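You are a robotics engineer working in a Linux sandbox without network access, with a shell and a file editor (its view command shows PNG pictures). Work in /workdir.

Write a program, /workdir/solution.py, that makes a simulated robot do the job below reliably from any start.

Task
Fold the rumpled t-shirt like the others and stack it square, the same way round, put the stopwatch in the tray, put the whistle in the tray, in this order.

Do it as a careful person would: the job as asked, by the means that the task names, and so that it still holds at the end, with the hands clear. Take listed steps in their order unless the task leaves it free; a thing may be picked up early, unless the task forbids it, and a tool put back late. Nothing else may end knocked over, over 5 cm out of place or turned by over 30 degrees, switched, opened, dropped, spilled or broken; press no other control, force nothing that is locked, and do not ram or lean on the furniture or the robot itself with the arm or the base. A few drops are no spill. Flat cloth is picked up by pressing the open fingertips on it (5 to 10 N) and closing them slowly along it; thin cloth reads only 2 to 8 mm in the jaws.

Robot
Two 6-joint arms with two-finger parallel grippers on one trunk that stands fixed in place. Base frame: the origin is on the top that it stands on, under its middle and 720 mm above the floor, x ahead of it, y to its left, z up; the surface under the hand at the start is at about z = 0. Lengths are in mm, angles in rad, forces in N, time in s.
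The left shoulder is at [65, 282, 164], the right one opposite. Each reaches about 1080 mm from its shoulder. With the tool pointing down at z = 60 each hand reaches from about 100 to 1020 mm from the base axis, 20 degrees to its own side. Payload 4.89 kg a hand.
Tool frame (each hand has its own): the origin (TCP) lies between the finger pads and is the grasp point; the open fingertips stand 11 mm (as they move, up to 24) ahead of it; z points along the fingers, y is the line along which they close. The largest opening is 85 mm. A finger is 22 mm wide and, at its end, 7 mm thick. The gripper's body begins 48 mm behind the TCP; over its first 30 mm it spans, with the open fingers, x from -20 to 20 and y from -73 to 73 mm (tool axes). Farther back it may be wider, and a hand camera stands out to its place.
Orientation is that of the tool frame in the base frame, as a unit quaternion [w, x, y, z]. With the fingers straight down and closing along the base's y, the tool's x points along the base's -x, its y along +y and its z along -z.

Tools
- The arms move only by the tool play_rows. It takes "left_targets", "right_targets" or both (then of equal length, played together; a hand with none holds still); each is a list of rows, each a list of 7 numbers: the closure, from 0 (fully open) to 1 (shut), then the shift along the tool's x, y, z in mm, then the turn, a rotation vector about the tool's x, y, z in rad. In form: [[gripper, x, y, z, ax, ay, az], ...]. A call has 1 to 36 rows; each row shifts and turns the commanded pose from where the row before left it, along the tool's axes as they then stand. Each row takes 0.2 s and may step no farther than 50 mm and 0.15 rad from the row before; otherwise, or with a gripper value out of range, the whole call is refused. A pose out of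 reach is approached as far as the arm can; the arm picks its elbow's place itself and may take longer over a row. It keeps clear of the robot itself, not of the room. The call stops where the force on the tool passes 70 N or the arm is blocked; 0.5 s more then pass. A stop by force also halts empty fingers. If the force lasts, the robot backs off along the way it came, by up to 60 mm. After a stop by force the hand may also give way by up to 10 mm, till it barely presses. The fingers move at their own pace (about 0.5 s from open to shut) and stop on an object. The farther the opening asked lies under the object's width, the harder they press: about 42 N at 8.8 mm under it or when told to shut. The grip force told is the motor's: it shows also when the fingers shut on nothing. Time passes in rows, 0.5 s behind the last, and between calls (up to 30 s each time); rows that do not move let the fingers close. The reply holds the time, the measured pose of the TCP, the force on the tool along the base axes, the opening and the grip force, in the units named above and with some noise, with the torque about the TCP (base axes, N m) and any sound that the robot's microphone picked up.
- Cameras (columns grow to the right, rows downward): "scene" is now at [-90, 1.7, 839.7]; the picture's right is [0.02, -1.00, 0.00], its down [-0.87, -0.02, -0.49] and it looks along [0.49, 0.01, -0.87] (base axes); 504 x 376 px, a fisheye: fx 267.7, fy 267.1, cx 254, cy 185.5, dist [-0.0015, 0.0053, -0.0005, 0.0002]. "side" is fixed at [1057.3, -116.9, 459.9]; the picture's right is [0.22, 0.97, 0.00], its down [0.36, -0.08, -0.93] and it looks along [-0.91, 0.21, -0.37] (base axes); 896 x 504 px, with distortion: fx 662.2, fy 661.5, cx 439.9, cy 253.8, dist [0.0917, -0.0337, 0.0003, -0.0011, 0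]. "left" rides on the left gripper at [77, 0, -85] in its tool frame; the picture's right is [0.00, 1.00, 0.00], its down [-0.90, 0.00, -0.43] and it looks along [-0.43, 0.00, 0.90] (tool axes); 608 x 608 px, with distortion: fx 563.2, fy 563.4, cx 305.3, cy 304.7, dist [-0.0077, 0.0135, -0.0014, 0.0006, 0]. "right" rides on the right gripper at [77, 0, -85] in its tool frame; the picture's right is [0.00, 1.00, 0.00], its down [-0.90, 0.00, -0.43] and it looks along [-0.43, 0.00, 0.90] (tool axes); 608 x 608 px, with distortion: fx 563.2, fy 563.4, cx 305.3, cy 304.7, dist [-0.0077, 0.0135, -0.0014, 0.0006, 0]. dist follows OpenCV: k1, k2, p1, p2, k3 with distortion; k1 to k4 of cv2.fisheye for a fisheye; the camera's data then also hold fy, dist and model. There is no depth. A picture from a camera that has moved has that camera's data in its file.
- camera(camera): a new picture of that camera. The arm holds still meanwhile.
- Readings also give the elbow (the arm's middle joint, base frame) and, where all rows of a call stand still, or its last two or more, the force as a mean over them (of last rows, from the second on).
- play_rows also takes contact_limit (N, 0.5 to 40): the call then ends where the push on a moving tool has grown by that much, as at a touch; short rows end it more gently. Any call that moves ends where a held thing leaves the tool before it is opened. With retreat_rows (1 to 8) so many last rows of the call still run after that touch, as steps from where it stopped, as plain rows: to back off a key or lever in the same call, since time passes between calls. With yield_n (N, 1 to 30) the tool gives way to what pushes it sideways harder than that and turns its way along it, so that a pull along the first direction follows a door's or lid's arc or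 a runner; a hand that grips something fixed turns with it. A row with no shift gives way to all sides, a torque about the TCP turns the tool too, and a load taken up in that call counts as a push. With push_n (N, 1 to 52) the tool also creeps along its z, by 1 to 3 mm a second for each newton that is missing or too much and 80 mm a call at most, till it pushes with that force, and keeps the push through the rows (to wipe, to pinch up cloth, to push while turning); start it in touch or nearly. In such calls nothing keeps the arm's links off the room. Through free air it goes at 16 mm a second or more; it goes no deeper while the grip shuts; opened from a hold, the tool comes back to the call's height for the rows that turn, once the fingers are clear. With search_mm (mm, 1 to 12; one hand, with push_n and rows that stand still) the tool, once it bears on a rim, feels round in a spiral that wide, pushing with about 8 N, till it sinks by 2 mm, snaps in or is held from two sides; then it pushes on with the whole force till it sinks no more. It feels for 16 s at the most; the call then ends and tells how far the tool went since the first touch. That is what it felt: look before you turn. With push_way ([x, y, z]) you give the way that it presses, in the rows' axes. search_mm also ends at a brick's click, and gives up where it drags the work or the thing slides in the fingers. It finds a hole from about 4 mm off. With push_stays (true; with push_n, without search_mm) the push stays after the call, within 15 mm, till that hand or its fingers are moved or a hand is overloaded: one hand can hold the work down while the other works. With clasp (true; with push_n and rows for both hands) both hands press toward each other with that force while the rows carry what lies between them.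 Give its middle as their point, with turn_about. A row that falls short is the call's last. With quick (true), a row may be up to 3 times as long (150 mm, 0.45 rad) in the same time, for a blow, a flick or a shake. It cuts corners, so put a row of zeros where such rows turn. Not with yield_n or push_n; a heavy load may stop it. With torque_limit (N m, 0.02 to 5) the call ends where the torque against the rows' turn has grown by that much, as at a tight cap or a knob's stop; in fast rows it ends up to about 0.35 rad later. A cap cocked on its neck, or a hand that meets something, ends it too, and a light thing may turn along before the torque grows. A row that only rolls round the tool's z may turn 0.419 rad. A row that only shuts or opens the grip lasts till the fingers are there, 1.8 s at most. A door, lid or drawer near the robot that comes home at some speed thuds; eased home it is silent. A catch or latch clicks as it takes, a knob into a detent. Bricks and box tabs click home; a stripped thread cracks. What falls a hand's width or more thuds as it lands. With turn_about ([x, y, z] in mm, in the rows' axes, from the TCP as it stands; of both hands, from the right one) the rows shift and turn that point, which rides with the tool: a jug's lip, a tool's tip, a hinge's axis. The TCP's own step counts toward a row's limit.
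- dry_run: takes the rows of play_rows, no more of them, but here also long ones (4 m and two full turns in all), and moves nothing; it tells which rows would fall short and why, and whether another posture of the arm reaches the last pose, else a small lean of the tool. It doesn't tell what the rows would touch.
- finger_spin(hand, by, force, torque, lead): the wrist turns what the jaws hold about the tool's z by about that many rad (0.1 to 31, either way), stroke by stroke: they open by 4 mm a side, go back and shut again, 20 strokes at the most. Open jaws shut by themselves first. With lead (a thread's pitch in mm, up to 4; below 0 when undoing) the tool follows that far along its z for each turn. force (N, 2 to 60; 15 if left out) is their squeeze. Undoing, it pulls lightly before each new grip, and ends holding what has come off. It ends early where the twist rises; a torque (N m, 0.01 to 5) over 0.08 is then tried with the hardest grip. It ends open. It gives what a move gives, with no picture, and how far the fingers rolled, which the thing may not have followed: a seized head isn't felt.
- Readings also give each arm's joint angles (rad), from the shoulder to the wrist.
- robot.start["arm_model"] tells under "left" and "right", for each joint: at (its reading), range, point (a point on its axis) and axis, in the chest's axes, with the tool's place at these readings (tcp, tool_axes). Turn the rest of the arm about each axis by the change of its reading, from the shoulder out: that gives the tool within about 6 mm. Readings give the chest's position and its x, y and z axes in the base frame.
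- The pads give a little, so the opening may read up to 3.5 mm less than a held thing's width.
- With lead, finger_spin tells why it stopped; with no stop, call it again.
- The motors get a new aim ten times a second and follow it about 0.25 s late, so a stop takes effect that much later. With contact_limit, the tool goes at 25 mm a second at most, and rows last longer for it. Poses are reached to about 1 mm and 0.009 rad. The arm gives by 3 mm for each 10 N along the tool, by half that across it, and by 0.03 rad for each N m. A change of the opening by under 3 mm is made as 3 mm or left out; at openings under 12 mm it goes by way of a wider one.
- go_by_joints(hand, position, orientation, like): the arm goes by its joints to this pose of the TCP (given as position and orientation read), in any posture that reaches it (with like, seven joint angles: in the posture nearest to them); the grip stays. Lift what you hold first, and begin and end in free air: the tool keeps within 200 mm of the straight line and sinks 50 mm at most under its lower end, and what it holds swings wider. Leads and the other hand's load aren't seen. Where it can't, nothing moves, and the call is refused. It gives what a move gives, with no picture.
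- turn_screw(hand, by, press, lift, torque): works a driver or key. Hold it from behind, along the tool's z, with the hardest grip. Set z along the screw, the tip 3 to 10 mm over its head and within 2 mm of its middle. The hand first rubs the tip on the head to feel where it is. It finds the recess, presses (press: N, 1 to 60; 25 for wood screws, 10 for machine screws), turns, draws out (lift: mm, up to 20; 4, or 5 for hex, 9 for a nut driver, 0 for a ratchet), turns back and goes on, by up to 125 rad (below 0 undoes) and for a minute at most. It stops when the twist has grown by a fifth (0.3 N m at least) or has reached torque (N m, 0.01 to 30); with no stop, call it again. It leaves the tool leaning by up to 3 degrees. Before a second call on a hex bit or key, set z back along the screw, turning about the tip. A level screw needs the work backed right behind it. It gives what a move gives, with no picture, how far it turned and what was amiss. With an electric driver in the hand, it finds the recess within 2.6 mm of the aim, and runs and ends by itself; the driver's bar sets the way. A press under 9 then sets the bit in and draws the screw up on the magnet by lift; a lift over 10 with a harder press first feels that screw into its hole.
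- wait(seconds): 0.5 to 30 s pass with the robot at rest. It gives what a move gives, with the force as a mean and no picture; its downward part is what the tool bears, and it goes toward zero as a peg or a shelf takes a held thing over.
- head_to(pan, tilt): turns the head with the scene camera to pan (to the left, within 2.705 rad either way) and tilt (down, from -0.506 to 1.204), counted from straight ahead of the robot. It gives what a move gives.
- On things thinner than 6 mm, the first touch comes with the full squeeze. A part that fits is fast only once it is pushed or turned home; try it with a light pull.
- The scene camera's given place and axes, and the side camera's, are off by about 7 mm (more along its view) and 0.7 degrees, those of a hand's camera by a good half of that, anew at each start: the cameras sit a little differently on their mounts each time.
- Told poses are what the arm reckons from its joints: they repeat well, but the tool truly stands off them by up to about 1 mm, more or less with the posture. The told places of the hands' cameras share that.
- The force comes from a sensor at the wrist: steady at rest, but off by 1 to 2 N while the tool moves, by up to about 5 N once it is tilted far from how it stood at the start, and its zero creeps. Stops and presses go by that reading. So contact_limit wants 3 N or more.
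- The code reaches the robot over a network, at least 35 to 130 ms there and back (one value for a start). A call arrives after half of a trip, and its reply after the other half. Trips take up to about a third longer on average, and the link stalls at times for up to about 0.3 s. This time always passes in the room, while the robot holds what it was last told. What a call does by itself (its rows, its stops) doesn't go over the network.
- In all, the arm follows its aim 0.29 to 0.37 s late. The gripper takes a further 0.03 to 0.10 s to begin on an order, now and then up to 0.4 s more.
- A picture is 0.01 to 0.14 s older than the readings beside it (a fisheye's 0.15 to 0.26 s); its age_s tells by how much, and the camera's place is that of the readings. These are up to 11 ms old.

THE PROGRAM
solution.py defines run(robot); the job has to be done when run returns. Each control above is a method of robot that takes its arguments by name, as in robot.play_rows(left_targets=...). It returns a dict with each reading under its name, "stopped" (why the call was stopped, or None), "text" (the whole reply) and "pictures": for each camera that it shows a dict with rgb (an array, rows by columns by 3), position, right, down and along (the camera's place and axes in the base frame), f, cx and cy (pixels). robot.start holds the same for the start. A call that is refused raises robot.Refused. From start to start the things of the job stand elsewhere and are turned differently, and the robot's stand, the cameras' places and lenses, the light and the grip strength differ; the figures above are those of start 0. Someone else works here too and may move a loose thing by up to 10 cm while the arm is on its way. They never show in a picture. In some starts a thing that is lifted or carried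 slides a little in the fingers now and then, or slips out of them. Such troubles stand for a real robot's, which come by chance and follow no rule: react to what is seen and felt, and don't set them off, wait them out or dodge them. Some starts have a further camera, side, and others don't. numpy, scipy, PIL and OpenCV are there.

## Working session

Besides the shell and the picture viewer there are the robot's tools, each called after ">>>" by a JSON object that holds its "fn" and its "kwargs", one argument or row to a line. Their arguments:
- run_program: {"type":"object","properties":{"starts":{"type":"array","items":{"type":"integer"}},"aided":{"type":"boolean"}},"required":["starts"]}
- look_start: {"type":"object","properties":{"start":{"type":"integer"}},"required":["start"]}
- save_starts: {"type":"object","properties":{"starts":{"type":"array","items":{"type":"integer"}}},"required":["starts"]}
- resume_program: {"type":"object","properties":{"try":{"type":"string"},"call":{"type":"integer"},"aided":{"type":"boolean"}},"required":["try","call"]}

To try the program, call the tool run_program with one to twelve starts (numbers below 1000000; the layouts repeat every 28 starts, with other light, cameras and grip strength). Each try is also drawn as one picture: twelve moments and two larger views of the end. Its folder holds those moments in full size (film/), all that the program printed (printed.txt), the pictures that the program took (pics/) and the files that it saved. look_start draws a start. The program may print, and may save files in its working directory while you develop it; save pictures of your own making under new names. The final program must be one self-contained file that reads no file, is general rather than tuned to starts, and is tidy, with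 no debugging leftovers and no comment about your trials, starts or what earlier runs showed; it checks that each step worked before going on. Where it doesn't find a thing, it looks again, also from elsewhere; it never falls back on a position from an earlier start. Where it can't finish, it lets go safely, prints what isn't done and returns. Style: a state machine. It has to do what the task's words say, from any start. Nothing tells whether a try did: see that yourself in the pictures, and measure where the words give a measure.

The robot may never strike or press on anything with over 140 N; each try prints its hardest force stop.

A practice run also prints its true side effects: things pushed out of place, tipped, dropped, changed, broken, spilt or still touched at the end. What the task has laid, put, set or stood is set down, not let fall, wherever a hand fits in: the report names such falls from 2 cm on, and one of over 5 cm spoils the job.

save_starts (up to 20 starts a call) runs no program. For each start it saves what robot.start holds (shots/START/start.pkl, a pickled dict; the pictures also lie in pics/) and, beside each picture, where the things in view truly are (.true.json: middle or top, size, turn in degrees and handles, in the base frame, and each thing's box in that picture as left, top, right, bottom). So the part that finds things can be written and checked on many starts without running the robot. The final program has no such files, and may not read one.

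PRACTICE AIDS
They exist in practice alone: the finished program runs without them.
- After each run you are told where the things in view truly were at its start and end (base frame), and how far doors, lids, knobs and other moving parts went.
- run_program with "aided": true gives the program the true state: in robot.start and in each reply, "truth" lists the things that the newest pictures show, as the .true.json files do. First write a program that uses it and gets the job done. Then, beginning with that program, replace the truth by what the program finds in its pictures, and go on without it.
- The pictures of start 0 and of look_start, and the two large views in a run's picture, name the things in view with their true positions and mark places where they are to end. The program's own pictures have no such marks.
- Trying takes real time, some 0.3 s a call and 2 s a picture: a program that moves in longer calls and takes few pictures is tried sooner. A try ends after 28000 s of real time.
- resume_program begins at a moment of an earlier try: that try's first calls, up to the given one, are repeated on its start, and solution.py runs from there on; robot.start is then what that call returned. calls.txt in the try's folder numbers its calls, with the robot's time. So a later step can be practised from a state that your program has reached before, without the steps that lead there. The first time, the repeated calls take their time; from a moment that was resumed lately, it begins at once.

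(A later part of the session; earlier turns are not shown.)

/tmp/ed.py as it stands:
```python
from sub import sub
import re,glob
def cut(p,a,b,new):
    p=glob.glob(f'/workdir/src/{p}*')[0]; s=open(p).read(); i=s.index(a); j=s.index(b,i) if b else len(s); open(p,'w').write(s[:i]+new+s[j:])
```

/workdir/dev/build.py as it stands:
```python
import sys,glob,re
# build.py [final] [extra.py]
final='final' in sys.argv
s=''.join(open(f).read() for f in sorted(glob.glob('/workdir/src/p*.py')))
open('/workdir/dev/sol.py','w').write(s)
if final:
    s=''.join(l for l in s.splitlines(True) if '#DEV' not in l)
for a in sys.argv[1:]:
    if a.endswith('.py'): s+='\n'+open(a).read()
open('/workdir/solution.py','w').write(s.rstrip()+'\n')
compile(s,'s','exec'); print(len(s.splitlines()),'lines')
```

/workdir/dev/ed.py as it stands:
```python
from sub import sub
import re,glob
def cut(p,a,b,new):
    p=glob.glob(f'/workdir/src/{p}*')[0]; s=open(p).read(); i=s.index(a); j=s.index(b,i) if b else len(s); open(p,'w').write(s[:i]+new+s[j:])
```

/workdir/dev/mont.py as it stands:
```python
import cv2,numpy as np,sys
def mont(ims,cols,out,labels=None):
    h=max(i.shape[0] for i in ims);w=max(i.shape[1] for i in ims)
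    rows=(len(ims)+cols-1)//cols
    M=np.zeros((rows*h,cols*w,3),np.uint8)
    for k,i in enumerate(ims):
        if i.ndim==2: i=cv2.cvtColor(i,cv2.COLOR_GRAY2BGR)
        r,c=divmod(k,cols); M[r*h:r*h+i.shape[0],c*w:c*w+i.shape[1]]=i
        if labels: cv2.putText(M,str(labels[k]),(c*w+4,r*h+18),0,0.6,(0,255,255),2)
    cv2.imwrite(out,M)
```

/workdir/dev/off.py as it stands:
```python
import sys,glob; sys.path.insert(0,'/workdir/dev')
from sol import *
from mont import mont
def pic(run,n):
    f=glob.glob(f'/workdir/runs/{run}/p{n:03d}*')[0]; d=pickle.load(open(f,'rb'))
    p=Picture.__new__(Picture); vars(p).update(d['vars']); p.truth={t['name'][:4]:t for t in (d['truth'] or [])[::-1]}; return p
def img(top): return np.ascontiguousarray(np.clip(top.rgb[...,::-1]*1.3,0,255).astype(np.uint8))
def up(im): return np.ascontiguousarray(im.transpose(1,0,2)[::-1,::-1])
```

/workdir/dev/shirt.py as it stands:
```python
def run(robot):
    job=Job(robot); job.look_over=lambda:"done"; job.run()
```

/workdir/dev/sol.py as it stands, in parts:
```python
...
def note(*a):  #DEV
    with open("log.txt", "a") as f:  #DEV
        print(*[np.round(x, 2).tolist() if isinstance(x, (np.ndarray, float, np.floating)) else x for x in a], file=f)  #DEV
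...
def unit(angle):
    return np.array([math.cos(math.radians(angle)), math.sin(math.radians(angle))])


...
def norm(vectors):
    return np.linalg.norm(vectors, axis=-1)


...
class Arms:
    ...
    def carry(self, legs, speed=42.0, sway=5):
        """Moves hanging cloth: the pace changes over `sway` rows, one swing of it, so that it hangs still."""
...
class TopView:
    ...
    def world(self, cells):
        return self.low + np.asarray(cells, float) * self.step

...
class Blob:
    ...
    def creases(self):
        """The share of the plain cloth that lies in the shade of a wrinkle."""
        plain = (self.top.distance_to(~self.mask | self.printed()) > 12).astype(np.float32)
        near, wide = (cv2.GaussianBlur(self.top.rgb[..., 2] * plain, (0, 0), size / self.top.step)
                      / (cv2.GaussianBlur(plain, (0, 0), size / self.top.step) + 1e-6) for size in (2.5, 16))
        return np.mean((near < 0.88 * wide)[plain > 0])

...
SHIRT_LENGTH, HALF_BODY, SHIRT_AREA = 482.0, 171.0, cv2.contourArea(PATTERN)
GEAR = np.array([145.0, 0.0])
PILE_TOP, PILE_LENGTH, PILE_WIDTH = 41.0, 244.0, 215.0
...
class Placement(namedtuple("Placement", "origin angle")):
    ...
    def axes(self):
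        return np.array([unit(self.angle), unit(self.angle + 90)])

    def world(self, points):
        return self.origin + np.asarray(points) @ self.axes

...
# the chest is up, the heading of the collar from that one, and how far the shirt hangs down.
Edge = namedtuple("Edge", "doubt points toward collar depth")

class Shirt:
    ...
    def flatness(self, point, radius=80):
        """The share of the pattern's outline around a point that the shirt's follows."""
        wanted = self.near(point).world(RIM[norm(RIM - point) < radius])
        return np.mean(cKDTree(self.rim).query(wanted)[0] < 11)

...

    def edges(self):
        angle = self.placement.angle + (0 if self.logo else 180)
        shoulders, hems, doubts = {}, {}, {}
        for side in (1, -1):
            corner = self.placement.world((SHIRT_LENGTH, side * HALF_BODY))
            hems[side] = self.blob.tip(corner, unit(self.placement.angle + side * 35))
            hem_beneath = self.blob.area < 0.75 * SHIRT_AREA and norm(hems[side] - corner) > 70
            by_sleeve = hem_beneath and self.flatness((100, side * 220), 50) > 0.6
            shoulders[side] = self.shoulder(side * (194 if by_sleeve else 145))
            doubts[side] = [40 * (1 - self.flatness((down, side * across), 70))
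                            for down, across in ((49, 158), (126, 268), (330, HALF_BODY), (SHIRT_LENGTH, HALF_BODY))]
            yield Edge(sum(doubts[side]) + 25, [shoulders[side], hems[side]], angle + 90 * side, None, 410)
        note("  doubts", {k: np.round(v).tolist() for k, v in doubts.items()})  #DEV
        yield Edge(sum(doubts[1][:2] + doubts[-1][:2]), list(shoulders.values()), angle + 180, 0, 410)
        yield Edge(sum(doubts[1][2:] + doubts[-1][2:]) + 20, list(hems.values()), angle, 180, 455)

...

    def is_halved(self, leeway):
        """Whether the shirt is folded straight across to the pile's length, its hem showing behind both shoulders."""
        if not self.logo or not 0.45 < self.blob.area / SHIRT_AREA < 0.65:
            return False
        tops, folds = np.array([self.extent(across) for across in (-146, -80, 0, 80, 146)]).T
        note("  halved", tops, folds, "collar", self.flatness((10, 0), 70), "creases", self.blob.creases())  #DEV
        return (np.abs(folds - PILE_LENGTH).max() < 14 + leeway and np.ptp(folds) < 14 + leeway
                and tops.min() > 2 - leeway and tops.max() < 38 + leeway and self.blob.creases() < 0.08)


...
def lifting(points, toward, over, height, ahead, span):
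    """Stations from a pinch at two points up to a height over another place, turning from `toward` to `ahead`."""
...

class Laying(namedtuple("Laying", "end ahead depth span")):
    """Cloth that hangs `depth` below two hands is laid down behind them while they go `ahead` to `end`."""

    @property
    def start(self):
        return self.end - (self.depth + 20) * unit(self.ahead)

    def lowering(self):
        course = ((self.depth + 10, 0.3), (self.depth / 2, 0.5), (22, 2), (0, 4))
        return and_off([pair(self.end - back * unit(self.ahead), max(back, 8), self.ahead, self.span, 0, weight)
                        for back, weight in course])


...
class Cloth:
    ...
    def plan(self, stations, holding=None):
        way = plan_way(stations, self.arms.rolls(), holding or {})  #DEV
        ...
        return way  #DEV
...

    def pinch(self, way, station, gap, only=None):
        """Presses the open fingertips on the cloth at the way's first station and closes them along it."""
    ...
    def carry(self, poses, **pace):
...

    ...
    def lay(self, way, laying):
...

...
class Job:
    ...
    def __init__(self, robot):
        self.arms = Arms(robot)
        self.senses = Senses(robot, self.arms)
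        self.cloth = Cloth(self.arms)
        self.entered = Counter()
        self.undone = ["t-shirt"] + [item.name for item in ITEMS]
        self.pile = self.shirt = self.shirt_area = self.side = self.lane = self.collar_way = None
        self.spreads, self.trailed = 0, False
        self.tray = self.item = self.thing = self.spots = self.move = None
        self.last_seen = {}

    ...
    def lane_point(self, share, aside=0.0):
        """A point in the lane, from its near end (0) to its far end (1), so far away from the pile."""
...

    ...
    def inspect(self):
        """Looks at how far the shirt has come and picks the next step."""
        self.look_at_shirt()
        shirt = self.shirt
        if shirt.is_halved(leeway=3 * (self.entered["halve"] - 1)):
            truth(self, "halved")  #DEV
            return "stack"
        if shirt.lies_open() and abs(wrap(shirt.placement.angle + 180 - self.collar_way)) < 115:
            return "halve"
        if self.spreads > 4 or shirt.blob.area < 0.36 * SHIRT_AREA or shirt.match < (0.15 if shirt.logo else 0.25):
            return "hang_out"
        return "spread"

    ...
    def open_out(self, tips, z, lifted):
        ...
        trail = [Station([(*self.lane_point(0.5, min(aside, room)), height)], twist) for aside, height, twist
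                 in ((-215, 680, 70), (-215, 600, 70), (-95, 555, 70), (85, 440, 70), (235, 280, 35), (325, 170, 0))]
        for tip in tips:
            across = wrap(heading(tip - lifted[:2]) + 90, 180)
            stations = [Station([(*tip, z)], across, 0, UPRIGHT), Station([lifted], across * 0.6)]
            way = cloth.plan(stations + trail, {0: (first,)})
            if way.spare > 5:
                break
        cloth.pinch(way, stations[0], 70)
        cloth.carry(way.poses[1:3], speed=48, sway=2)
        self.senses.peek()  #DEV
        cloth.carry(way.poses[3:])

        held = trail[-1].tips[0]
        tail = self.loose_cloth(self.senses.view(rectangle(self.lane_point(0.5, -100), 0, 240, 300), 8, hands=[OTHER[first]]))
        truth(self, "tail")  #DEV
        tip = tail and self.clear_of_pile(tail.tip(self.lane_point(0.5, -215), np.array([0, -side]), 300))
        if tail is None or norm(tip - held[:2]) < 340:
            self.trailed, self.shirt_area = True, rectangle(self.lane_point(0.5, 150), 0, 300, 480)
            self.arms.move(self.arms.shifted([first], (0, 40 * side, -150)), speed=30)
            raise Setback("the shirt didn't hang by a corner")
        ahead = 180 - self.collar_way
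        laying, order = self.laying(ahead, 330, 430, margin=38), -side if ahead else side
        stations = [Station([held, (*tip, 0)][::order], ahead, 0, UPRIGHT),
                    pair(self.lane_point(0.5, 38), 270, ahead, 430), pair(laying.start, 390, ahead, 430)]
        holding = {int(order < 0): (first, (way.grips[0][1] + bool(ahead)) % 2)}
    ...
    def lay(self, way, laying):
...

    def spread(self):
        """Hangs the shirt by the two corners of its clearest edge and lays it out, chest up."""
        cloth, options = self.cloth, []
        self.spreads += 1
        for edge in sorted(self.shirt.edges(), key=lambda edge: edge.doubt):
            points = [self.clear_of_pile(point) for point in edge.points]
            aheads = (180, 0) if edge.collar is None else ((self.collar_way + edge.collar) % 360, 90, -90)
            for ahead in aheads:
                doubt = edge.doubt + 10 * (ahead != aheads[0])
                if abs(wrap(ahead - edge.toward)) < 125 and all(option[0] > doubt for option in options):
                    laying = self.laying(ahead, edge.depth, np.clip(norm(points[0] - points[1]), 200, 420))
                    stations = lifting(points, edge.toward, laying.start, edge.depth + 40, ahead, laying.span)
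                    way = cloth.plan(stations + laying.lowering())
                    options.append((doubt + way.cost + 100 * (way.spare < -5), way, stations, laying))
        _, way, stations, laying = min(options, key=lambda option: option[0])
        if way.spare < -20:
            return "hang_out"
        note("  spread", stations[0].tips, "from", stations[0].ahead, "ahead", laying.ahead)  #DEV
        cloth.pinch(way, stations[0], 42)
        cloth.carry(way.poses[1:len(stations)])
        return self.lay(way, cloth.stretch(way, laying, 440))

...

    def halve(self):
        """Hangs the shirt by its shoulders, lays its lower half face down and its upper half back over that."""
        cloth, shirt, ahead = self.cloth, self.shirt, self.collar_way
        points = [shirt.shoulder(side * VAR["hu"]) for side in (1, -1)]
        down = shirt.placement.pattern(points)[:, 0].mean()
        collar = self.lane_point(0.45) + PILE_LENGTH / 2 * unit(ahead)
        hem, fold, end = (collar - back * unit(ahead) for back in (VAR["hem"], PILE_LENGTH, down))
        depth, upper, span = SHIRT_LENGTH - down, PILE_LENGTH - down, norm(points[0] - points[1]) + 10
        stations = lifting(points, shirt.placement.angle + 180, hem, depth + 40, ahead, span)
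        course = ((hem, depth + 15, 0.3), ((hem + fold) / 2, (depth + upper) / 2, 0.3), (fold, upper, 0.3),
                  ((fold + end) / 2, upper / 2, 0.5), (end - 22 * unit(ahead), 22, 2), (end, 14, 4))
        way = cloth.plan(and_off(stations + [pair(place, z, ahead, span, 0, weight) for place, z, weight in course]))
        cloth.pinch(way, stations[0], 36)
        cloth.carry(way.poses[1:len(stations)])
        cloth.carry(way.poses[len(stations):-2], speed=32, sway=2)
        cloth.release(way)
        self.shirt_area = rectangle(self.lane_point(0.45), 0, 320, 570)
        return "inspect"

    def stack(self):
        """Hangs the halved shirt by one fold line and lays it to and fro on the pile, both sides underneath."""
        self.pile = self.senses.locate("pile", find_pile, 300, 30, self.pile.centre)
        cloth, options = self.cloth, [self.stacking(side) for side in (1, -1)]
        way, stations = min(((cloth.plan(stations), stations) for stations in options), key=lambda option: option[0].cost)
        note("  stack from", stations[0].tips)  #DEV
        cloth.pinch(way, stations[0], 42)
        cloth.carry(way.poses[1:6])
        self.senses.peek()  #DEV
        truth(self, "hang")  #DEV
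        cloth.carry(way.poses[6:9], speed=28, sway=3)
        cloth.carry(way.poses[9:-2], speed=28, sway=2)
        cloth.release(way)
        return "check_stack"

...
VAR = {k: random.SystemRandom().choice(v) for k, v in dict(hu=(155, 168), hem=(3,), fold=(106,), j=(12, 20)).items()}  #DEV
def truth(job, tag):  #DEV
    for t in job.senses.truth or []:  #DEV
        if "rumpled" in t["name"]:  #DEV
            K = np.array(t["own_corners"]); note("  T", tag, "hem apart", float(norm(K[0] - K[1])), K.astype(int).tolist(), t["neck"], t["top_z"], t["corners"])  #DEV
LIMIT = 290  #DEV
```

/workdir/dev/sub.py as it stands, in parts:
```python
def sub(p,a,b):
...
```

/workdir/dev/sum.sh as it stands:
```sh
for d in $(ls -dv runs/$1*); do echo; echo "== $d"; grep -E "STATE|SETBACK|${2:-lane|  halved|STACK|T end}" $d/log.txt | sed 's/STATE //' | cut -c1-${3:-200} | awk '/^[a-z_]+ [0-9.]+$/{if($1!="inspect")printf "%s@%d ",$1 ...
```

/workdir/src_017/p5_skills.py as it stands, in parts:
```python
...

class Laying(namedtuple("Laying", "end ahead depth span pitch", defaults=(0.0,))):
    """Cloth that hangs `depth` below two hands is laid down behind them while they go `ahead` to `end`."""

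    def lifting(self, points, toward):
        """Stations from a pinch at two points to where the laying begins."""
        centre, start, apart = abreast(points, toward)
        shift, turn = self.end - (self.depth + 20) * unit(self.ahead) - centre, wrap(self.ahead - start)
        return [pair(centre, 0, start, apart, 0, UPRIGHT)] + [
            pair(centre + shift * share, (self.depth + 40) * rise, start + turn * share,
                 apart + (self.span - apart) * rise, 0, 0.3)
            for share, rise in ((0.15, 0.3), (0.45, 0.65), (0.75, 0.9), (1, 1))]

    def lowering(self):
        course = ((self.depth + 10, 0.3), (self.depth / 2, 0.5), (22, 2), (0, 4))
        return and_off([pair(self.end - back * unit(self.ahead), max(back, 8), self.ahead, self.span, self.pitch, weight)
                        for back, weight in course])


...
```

```bash
cd /workdir && PYTHONPATH=dev python3 - <<'E'
from ed import *
sub('p5','class Laying(namedtuple("Laying", "end ahead depth span")):','class Laying(namedtuple("Laying", "end ahead depth span pitch", defaults=(0.0,))):')
sub('p5','self.span, 0, weight)','self.span, self.pitch, weight)')
cut('p6','    def halve(self)','    def stack(self)','''    def halve(self):
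        """Hangs the shirt by the line across its middle and lays it down with the lower half underneath."""
        cloth, shirt, ahead = self.cloth, self.shirt, 180 - self.collar_way
        points = [shirt.waist(side) for side in (1, -1)]
        end = self.lane_point(0.45) + PILE_LENGTH / 2 * unit(ahead)
        laying = Laying(end, ahead, WAIST + VAR["drag"], norm(points[0] - points[1]) + 12, -30)
        stations = lifting(points, shirt.placement.angle, laying.start, WAIST + 45, ahead, laying.span)
        way = cloth.plan(stations + laying.lowering())
        cloth.pinch(way, stations[0], 32)
        cloth.carry(way.poses[1:len(stations)])
        return self.lay(way, laying)

''')
sub('p6','cloth.pinch(way, stations[0], 70)','cloth.pinch(way, stations[0], 56)')
sub('p4','GEAR = np.array([145.0, 0.0])','GEAR, WAIST = np.array([145.0, 0.0]), 251.0')
sub('p4','"doubt points toward collar depth")','"name doubt points toward collar depth")')
cut('p4','    def edges(self)','    def is_halved','''    def waist(self, side):
        """A place to pinch just inside this side, on the line where the shirt is folded in half."""
        middle, outward = self.placement.world((WAIST, 0)), side * self.placement.axes[1]
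        return self.blob.edge(middle, outward, HALF_BODY) - 20 * outward

    def edges(self):
        """The edges whose two corners can be made out."""
        angle = self.placement.angle + (0 if self.logo else 180)
        shoulders, sleeves, hems = {}, {}, {}
        for side in (1, -1):
            shoulder, sleeve, hem = (40 * (1 - self.flatness((down, side * across), 60))
                                     for down, across in ((40, 125), (100, 225), (SHIRT_LENGTH, HALF_BODY)))
            corner = self.placement.world((SHIRT_LENGTH, side * HALF_BODY))
            tip = self.blob.tip(corner, unit(self.placement.angle + side * 35))
            shoulders[side], hems[side] = (shoulder, self.shoulder(side * 145)), (hem + norm(tip - corner) / 3, tip)
            sleeves[side] = (sleeve, self.shoulder(side * 194)) if sleeve < 18 else (shoulder + 20, shoulders[side][1])
        for name, ends, dislike, turn, collar, depth in (
                ("top", sleeves.values(), 0, 180, 0, 410), ("hem", hems.values(), 15, 0, 180, 455),
                ("left", (shoulders[1], hems[1]), 10, 90, None, 410), ("right", (shoulders[-1], hems[-1]), 10, -90, None, 410)):
            doubts, points = zip(*ends)
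            note("  edge", name, np.array(doubts))  #DEV
            if max(doubts) < 70:
                yield Edge(name, sum(doubts) + dislike, points, angle + turn, collar, depth)

    def lies_open(self):
        """Whether the shirt lies chest up with its body flat; a sleeve may be turned under."""
        collar, hem = self.flatness((10, 0), 120), self.flatness((SHIRT_LENGTH, 0), 150)
        sides = [norm(self.waist(side) - self.placement.world((WAIST, 0))) for side in (1, -1)]
        note("  flat", collar, hem, np.array(sides), "share", self.blob.area / SHIRT_AREA, "creases", self.blob.creases())  #DEV
        return (self.logo and collar > 0.55 and hem > 0.3 and min(sides) > 125
                and self.blob.area > 0.87 * SHIRT_AREA and self.blob.creases() < 0.05)

''')
sub('p6','''        self.spreads += 1
        for edge in sorted(self.shirt.edges(), key=lambda edge: edge.doubt):''','''        for edge in sorted(self.shirt.edges(), key=lambda edge: edge.doubt):''')
sub('p6','doubt = edge.doubt + 10 * (ahead != aheads[0])','doubt = edge.doubt + 10 * (ahead != aheads[0]) + 35 * self.spreads.count(edge.name)')
sub('p6','''100 * (way.spare < -5), way, stations, laying))
        _, way, stations, laying = min(options, key=lambda option: option[0])
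        if way.spare < -20:
            return "hang_out"
''','''100 * (way.spare < -5), edge.name, way, stations, laying))
        options = [option for option in options if option[2].spare > -20]
        if not options:
            return "hang_out"
        _, name, way, stations, laying = min(options, key=lambda option: option[0])
        self.spreads.append(name)
''')
sub('p6','note("  spread", stations','note("  spread", name, stations')
sub('p6','self.spreads, self.trailed = 0, False','self.spreads, self.trailed = [], False')
sub('p6','if self.spreads > 4','if len(self.spreads) > 3')
cut('p9','VAR =','def truth','VAR = {k: random.SystemRandom().choice(v) for k, v in dict(drag=(0, 15), fold=(106,), j=(16,)).items()}  #DEV\n')
sub('p9','LIMIT = 290','LIMIT = 170')
E
python3 dev/build.py dev/shirt.py; sed -i 's/norm(tip - held\[:2\]) < 340/False/' dev/sol.py; python3 dev/fake.py 12; grep -E "STATE|SETB" /tmp/f/log.txt | tr '\n' ' '
```

```text
1516 lines
STATE survey 0.0 STATE inspect 1.7 STATE hang_out 3.6 STATE inspect 43.4 STATE spread 46.5 STATE inspect 68.2 STATE halve 71.9 STATE inspect 87.5 STATE stack 90.2 STATE check_stack 115.0 STATE unstack 117.7 
```

>>> {"fn": "run_program", "kwargs": {
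  "starts": [1,4,7,8,12,21],
  "aided": true
}}

```text
start 1: the program ran to its end; ended at 184 s after 80 calls; force stops 0; side effects: none; picture: runs/022_start1/film.png
truly, at the start (base frame, mm): rumpled team t-shirt middle [348.0, -226.0, 26.0], its own corners (two of the hem, then the upper outer ends) [[407.0, -215.0, 6.0], [371.0, -255.0, 2.0], [345.0, -191.0, 1.0], [319.0, -369.0, 7.0]], the middle of its top edge [301.0, -255.0, 2.0], 20% lying open; stopwatch middle [106.0, -36.0, 10.0], turned -33.0 degrees; match tray top [220.0, 288.0, 4.0], turned 127.0 degrees; whistle middle [433.0, 413.0, 9.0], turned 94.0 degrees; folded team t-shirt middle [493.0, 157.0, 31.0], turned 91.0 degrees; folded team t-shirt middle [484.0, 152.0, 10.0], turned 89.0 degrees
truly, at the end (base frame, mm): rumpled team t-shirt middle [367.0, -209.0, 9.0], its own corners (two of the hem, then the upper outer ends) [[507.0, -169.0, 8.0], [305.0, -86.0, 2.0], [352.0, -26.0, 1.0], [310.0, -480.0, 1.0]], the middle of its top edge [218.0, -211.0, 2.0], 58% lying open; stopwatch middle [106.0, -36.0, 10.0], turned -33.0 degrees; match tray top [220.0, 288.0, 4.0], turned 127.0 degrees; whistle middle [433.0, 413.0, 9.0], turned 94.0 degrees; folded team t-shirt middle [493.0, 157.0, 31.0], turned 91.0 degrees; folded team t-shirt middle [484.0, 152.0, 10.0], turned 89.0 degrees; tray middle [220.0, 288.0, 15.0], turned 127.0 degrees
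Not done: the t-shirt isn't neatly on its pile
Not done: the stopwatch isn't in the tray
Not done: the whistle isn't in the tray

start 4: the program ran to its end; ended at 179 s after 77 calls; force stops 0; side effects: none; picture: runs/022_start4/film.png
truly, at the start (base frame, mm): rumpled team t-shirt middle [399.0, -212.0, 26.0], its own corners (two of the hem, then the upper outer ends) [[441.0, -169.0, 6.0], [435.0, -222.0, 2.0], [377.0, -185.0, 1.0], [458.0, -345.0, 7.0]], the middle of its top edge [378.0, -263.0, 2.0], 20% lying open; stopwatch middle [76.0, -72.0, 10.0], turned -165.0 degrees; match tray top [197.0, 176.0, 4.0], turned -1.0 degrees; whistle middle [231.0, 317.0, 9.0], turned 79.0 degrees; folded team t-shirt middle [475.0, 177.0, 31.0], turned 106.0 degrees; folded team t-shirt middle [465.0, 164.0, 10.0], turned 104.0 degrees; tray middle [197.0, 176.0, 15.0], turned -1.0 degrees
truly, at the end (base frame, mm): rumpled team t-shirt middle [352.0, -255.0, 8.0], its own corners (two of the hem, then the upper outer ends) [[281.0, -399.0, 2.0], [276.0, -113.0, 4.0], [331.0, -53.0, 5.0], [355.0, -454.0, 1.0]], the middle of its top edge [216.0, -259.0, 2.0], 53% lying open; stopwatch middle [76.0, -72.0, 10.0], turned -165.0 degrees; match tray top [197.0, 176.0, 4.0], turned -1.0 degrees; whistle middle [231.0, 317.0, 9.0], turned 79.0 degrees; folded team t-shirt middle [475.0, 177.0, 31.0], turned 106.0 degrees; folded team t-shirt middle [465.0, 164.0, 10.0], turned 104.0 degrees; tray middle [197.0, 176.0, 15.0], turned -1.0 degrees
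Not done: the t-shirt isn't neatly on its pile
Not done: the stopwatch isn't in the tray
Not done: the whistle isn't in the tray

start 7: the program ran to its end; ended at 202 s after 90 calls; force stops 0; side effects: none; picture: runs/022_start7/film.png
truly, at the start (base frame, mm): rumpled team t-shirt middle [389.0, 18.0, 26.0], its own corners (two of the hem, then the upper outer ends) [[432.0, 59.0, 6.0], [424.0, 6.0, 2.0], [368.0, 46.0, 1.0], [442.0, -118.0, 7.0]], the middle of its top edge [365.0, -32.0, 2.0], 21% lying open; stopwatch middle [235.0, 397.0, 10.0], turned -121.0 degrees; match tray top [226.0, 622.0, 4.0], turned 19.0 degrees; whistle middle [480.0, 640.0, 9.0], turned 28.0 degrees; tray middle [226.0, 622.0, 15.0], turned 19.0 degrees
truly, at the end (base frame, mm): rumpled team t-shirt middle [478.0, -37.0, 7.0], its own corners (two of the hem, then the upper outer ends) [[390.0, -216.0, 2.0], [386.0, 138.0, 2.0], [457.0, 163.0, 1.0], [443.0, -232.0, 1.0]], the middle of its top edge [346.0, -41.0, 2.0], 53% lying open; stopwatch middle [235.0, 397.0, 10.0], turned -121.0 degrees; match tray top [226.0, 622.0, 4.0], turned 19.0 degrees; whistle middle [480.0, 640.0, 9.0], turned 28.0 degrees; folded team t-shirt middle [495.0, 384.0, 31.0], turned 67.0 degrees; folded team t-shirt middle [485.0, 380.0, 10.0], turned 64.0 degrees
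Not done: the t-shirt isn't neatly on its pile
Not done: the stopwatch isn't in the tray
Not done: the whistle isn't in the tray

start 8: the program ran to its end; ended at 182 s after 79 calls; force stops 0; side effects: none; picture: runs/022_start8/film.png
truly, at the start (base frame, mm): rumpled team t-shirt middle [429.0, -142.0, 26.0], its own corners (two of the hem, then the upper outer ends) [[482.0, -115.0, 6.0], [459.0, -164.0, 2.0], [416.0, -110.0, 1.0], [441.0, -288.0, 7.0]], the middle of its top edge [392.0, -184.0, 2.0], 20% lying open; stopwatch middle [207.0, 412.0, 10.0], turned -94.0 degrees; match tray top [220.0, 114.0, 4.0], turned 24.0 degrees; whistle middle [359.0, 460.0, 9.0], turned -14.0 degrees; folded team t-shirt middle [524.0, 279.0, 31.0], turned 96.0 degrees; tray middle [220.0, 114.0, 15.0], turned 24.0 degrees; folded team t-shirt middle [511.0, 270.0, 10.0], turned 94.0 degrees
truly, at the end (base frame, mm): rumpled team t-shirt middle [364.0, -312.0, 9.0], its own corners (two of the hem, then the upper outer ends) [[280.0, -456.0, 2.0], [427.0, -351.0, 2.0], [297.0, -46.0, 8.0], [358.0, -499.0, 1.0]], the middle of its top edge [213.0, -314.0, 2.0], 56% lying open; stopwatch middle [207.0, 412.0, 10.0], turned -94.0 degrees; match tray top [220.0, 114.0, 4.0], turned 24.0 degrees; whistle middle [359.0, 460.0, 9.0], turned -14.0 degrees; folded team t-shirt middle [524.0, 279.0, 31.0], turned 96.0 degrees; folded team t-shirt middle [511.0, 270.0, 10.0], turned 94.0 degrees; tray middle [220.0, 114.0, 15.0], turned 24.0 degrees
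Not done: the t-shirt isn't neatly on its pile
Not done: the stopwatch isn't in the tray
Not done: the whistle isn't in the tray

start 12: the program ran to its end; ended at 202 s after 79 calls; force stops 0; side effects: none; picture: runs/022_start12/film.png
truly, at the start (base frame, mm): rumpled team t-shirt middle [354.0, -302.0, 26.0], its own corners (two of the hem, then the upper outer ends) [[409.0, -279.0, 6.0], [383.0, -326.0, 2.0], [345.0, -269.0, 1.0], [355.0, -448.0, 7.0]], the middle of its top edge [314.0, -340.0, 2.0], 20% lying open; stopwatch middle [235.0, -83.0, 10.0], turned 60.0 degrees; match tray top [235.0, 335.0, 4.0], turned 76.0 degrees; whistle middle [399.0, 381.0, 9.0], turned 39.0 degrees; folded team t-shirt middle [504.0, 125.0, 31.0], turned 98.0 degrees; folded team t-shirt middle [492.0, 114.0, 10.0], turned 96.0 degrees; tray middle [235.0, 335.0, 15.0], turned 76.0 degrees
truly, at the end (base frame, mm): rumpled team t-shirt middle [347.0, -397.0, 8.0], its own corners (two of the hem, then the upper outer ends) [[258.0, -538.0, 2.0], [264.0, -247.0, 7.0], [293.0, -244.0, 6.0], [324.0, -616.0, 1.0]], the middle of its top edge [217.0, -386.0, 2.0], 50% lying open; stopwatch middle [235.0, -83.0, 10.0], turned 60.0 degrees; match tray top [235.0, 335.0, 4.0], turned 76.0 degrees; whistle middle [399.0, 381.0, 9.0], turned 39.0 degrees; folded team t-shirt middle [504.0, 125.0, 31.0], turned 98.0 degrees; folded team t-shirt middle [492.0, 114.0, 10.0], turned 96.0 degrees; tray middle [235.0, 335.0, 15.0], turned 76.0 degrees
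Not done: the t-shirt isn't neatly on its pile
Not done: the stopwatch isn't in the tray
Not done: the whistle isn't in the tray

start 21: the program ran to its end; ended at 179 s after 80 calls; force stops 0; side effects: none; picture: runs/022_start21/film.png
truly, at the start (base frame, mm): rumpled team t-shirt middle [399.0, -196.0, 26.0], its own corners (two of the hem, then the upper outer ends) [[453.0, -171.0, 6.0], [429.0, -219.0, 2.0], [388.0, -163.0, 1.0], [407.0, -342.0, 7.0]], the middle of its top edge [361.0, -236.0, 2.0], 20% lying open; stopwatch middle [119.0, 62.0, 10.0], turned 70.0 degrees; match tray top [208.0, 227.0, 4.0], turned 4.0 degrees; whistle middle [340.0, 378.0, 9.0], turned -169.0 degrees; folded team t-shirt middle [499.0, 71.0, 31.0], turned 99.0 degrees; folded team t-shirt middle [488.0, 59.0, 10.0], turned 96.0 degrees
truly, at the end (base frame, mm): rumpled team t-shirt middle [466.0, -339.0, 6.0], its own corners (two of the hem, then the upper outer ends) [[373.0, -509.0, 2.0], [367.0, -181.0, 2.0], [445.0, -131.0, 1.0], [451.0, -549.0, 1.0]], the middle of its top edge [336.0, -336.0, 2.0], 53% lying open; stopwatch middle [119.0, 62.0, 10.0], turned 70.0 degrees; match tray top [208.0, 227.0, 4.0], turned 4.0 degrees; whistle middle [340.0, 378.0, 9.0], turned -169.0 degrees; folded team t-shirt middle [499.0, 71.0, 31.0], turned 99.0 degrees; folded team t-shirt middle [488.0, 59.0, 10.0], turned 96.0 degrees; tray middle [208.0, 227.0, 15.0], turned 4.0 degrees
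Not done: the t-shirt isn't neatly on its pile
Not done: the stopwatch isn't in the tray
Not done: the whistle isn't in the tray
```

```bash
cd /workdir; sh dev/sum.sh 022; python3 dev/st.py 022; cp v/a.png v/b.png; X0=100 X1=700 python3 dev/v.py 022 'd0[12]*,p*halve*' 215
```

```text
== runs/022_start1
survey@0   lane -250.0 edge 699.0 {'drag': 0, 'fold': 106, 'j': 16}
hang_out@7 spread@59 halve@93   halved [42.0, 15.0, 18.0, 22.0, 43.0] [268.0, 267.0, 263.0, 258.0, 249.0] collar 1.0 creases 0.01
spread@113   halved [43.0, 17.0, 19.0, 24.0, 44.0] [238.0, 292.0, 318.0, 311.0, 253.0] collar 1.0 creases 0.05
spread@146   halved [55.0, 26.0, 20.0, 18.0, 44.0] [256.0, 305.0, 341.0, 287.0, 254.0] collar 1.0 creases 0.04
spread@181 
== runs/022_start4
survey@0   lane -247.74 edge 684.0 {'drag': 15, 'fold': 106, 'j': 16}
hang_out@6 spread@62 halve@94   halved [46.0, 17.0, 12.0, 17.0, 45.0] [265.0, 267.0, 266.0, 262.0, 256.0] collar 1.0 creases 0.01
spread@117   halved [46.0, 22.0, 19.0, 21.0, 48.0] [271.0, 273.0, 270.0, 266.0, 263.0] collar 1.0 creases 0.02
spread@146   halved [46.0, 19.0, 16.0, 26.0, 57.0] [269.0, 274.0, 275.0, 271.0, 264.0] collar 1.0 creases 0.02
spread@176 
== runs/022_start7
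survey@0   lane -35.35 edge 696.0 {'drag': 15, 'fold': 106, 'j': 16}
hang_out@9 spread@62 halve@90   halved [44.0, 17.0, 16.0, 19.0, 26.0] [263.0, 264.0, 263.0, 258.0, 255.0] collar 1.0 creases 0.01
spread@117   halved [49.0, 18.0, 19.0, 23.0, 52.0] [270.0, 285.0, 305.0, 300.0, 253.0] collar 1.0 creases 0.03
spread@143 halve@176   halved [45.0, 17.0, 19.0, 21.0, 43.0] [266.0, 268.0, 270.0, 266.0, 264.0] collar 1.0 creases 0.0
spread@200 
== runs/022_start8
survey@0   lane -266.0 edge 702.0 {'drag': 15, 'fold': 106, 'j': 16}
hang_out@8 spread@60 halve@94   halved [44.0, 17.0, 18.0, 22.0, 46.0] [259.0, 263.0, 265.0, 265.0, 265.0] collar 1.0 creases 0.01
spread@116   halved [39.0, 23.0, 22.0, 24.0, 46.0] [254.0, 263.0, 267.0, 267.0, 265.0] collar 1.0 creases 0.02
spread@145   halved [44.0, 16.0, 15.0, 24.0, 50.0] [246.0, 294.0, 301.0, 292.0, 256.0] collar 1.0 creases 0.04
spread@178 
== runs/022_start12
survey@0   lane -404.0 edge 699.0 {'drag': 0, 'fold': 106, 'j': 16}
hang_out@6 spread@63 halve@97   halved [46.0, 17.0, 14.0, 18.0, 35.0] [271.0, 268.0, 266.0, 258.0, 245.0] collar 1.0 creases 0.0
spread@130   halved [46.0, 18.0, 20.0, 23.0, 37.0] [265.0, 265.0, 261.0, 254.0, 244.0] collar 1.0 creases 0.01
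spread@162   halved [47.0, 16.0, 18.0, 25.0, 38.0] [270.0, 268.0, 262.0, 254.0, 248.0] collar 1.0 creases 0.0
spread@198 
== runs/022_start21
survey@0   lane -342.69 edge 678.0 {'drag': 0, 'fold': 106, 'j': 16}
hang_out@8 spread@65 halve@96   halved [46.0, 18.0, 12.0, 19.0, 37.0] [253.0, 255.0, 255.0, 254.0, 246.0] collar 1.0 creases 0.04
spread@124 halve@154   halved [46.0, 20.0, 16.0, 20.0, 28.0] [265.0, 267.0, 263.0, 257.0, 253.0] collar 1.0 creases 0.01
spread@176 33Traceback (most recent call last):
  File "/workdir/dev/st.py", line 20, in <module>
    mont(ims,5 if len(sys.argv)<3 else 4,'/workdir/v/a.png')
    ~~~~^^^^^^^^^^^^^^^^^^^^^^^^^^^^^^^^^^^^^^^^^^^^^^^^^^^^
  File "/workdir/dev/mont.py", line 3, in mont
    h=max(i.shape[0] for i in ims);w=max(i.shape[1] for i in ims)
ValueError: max() iterable argument is empty
```

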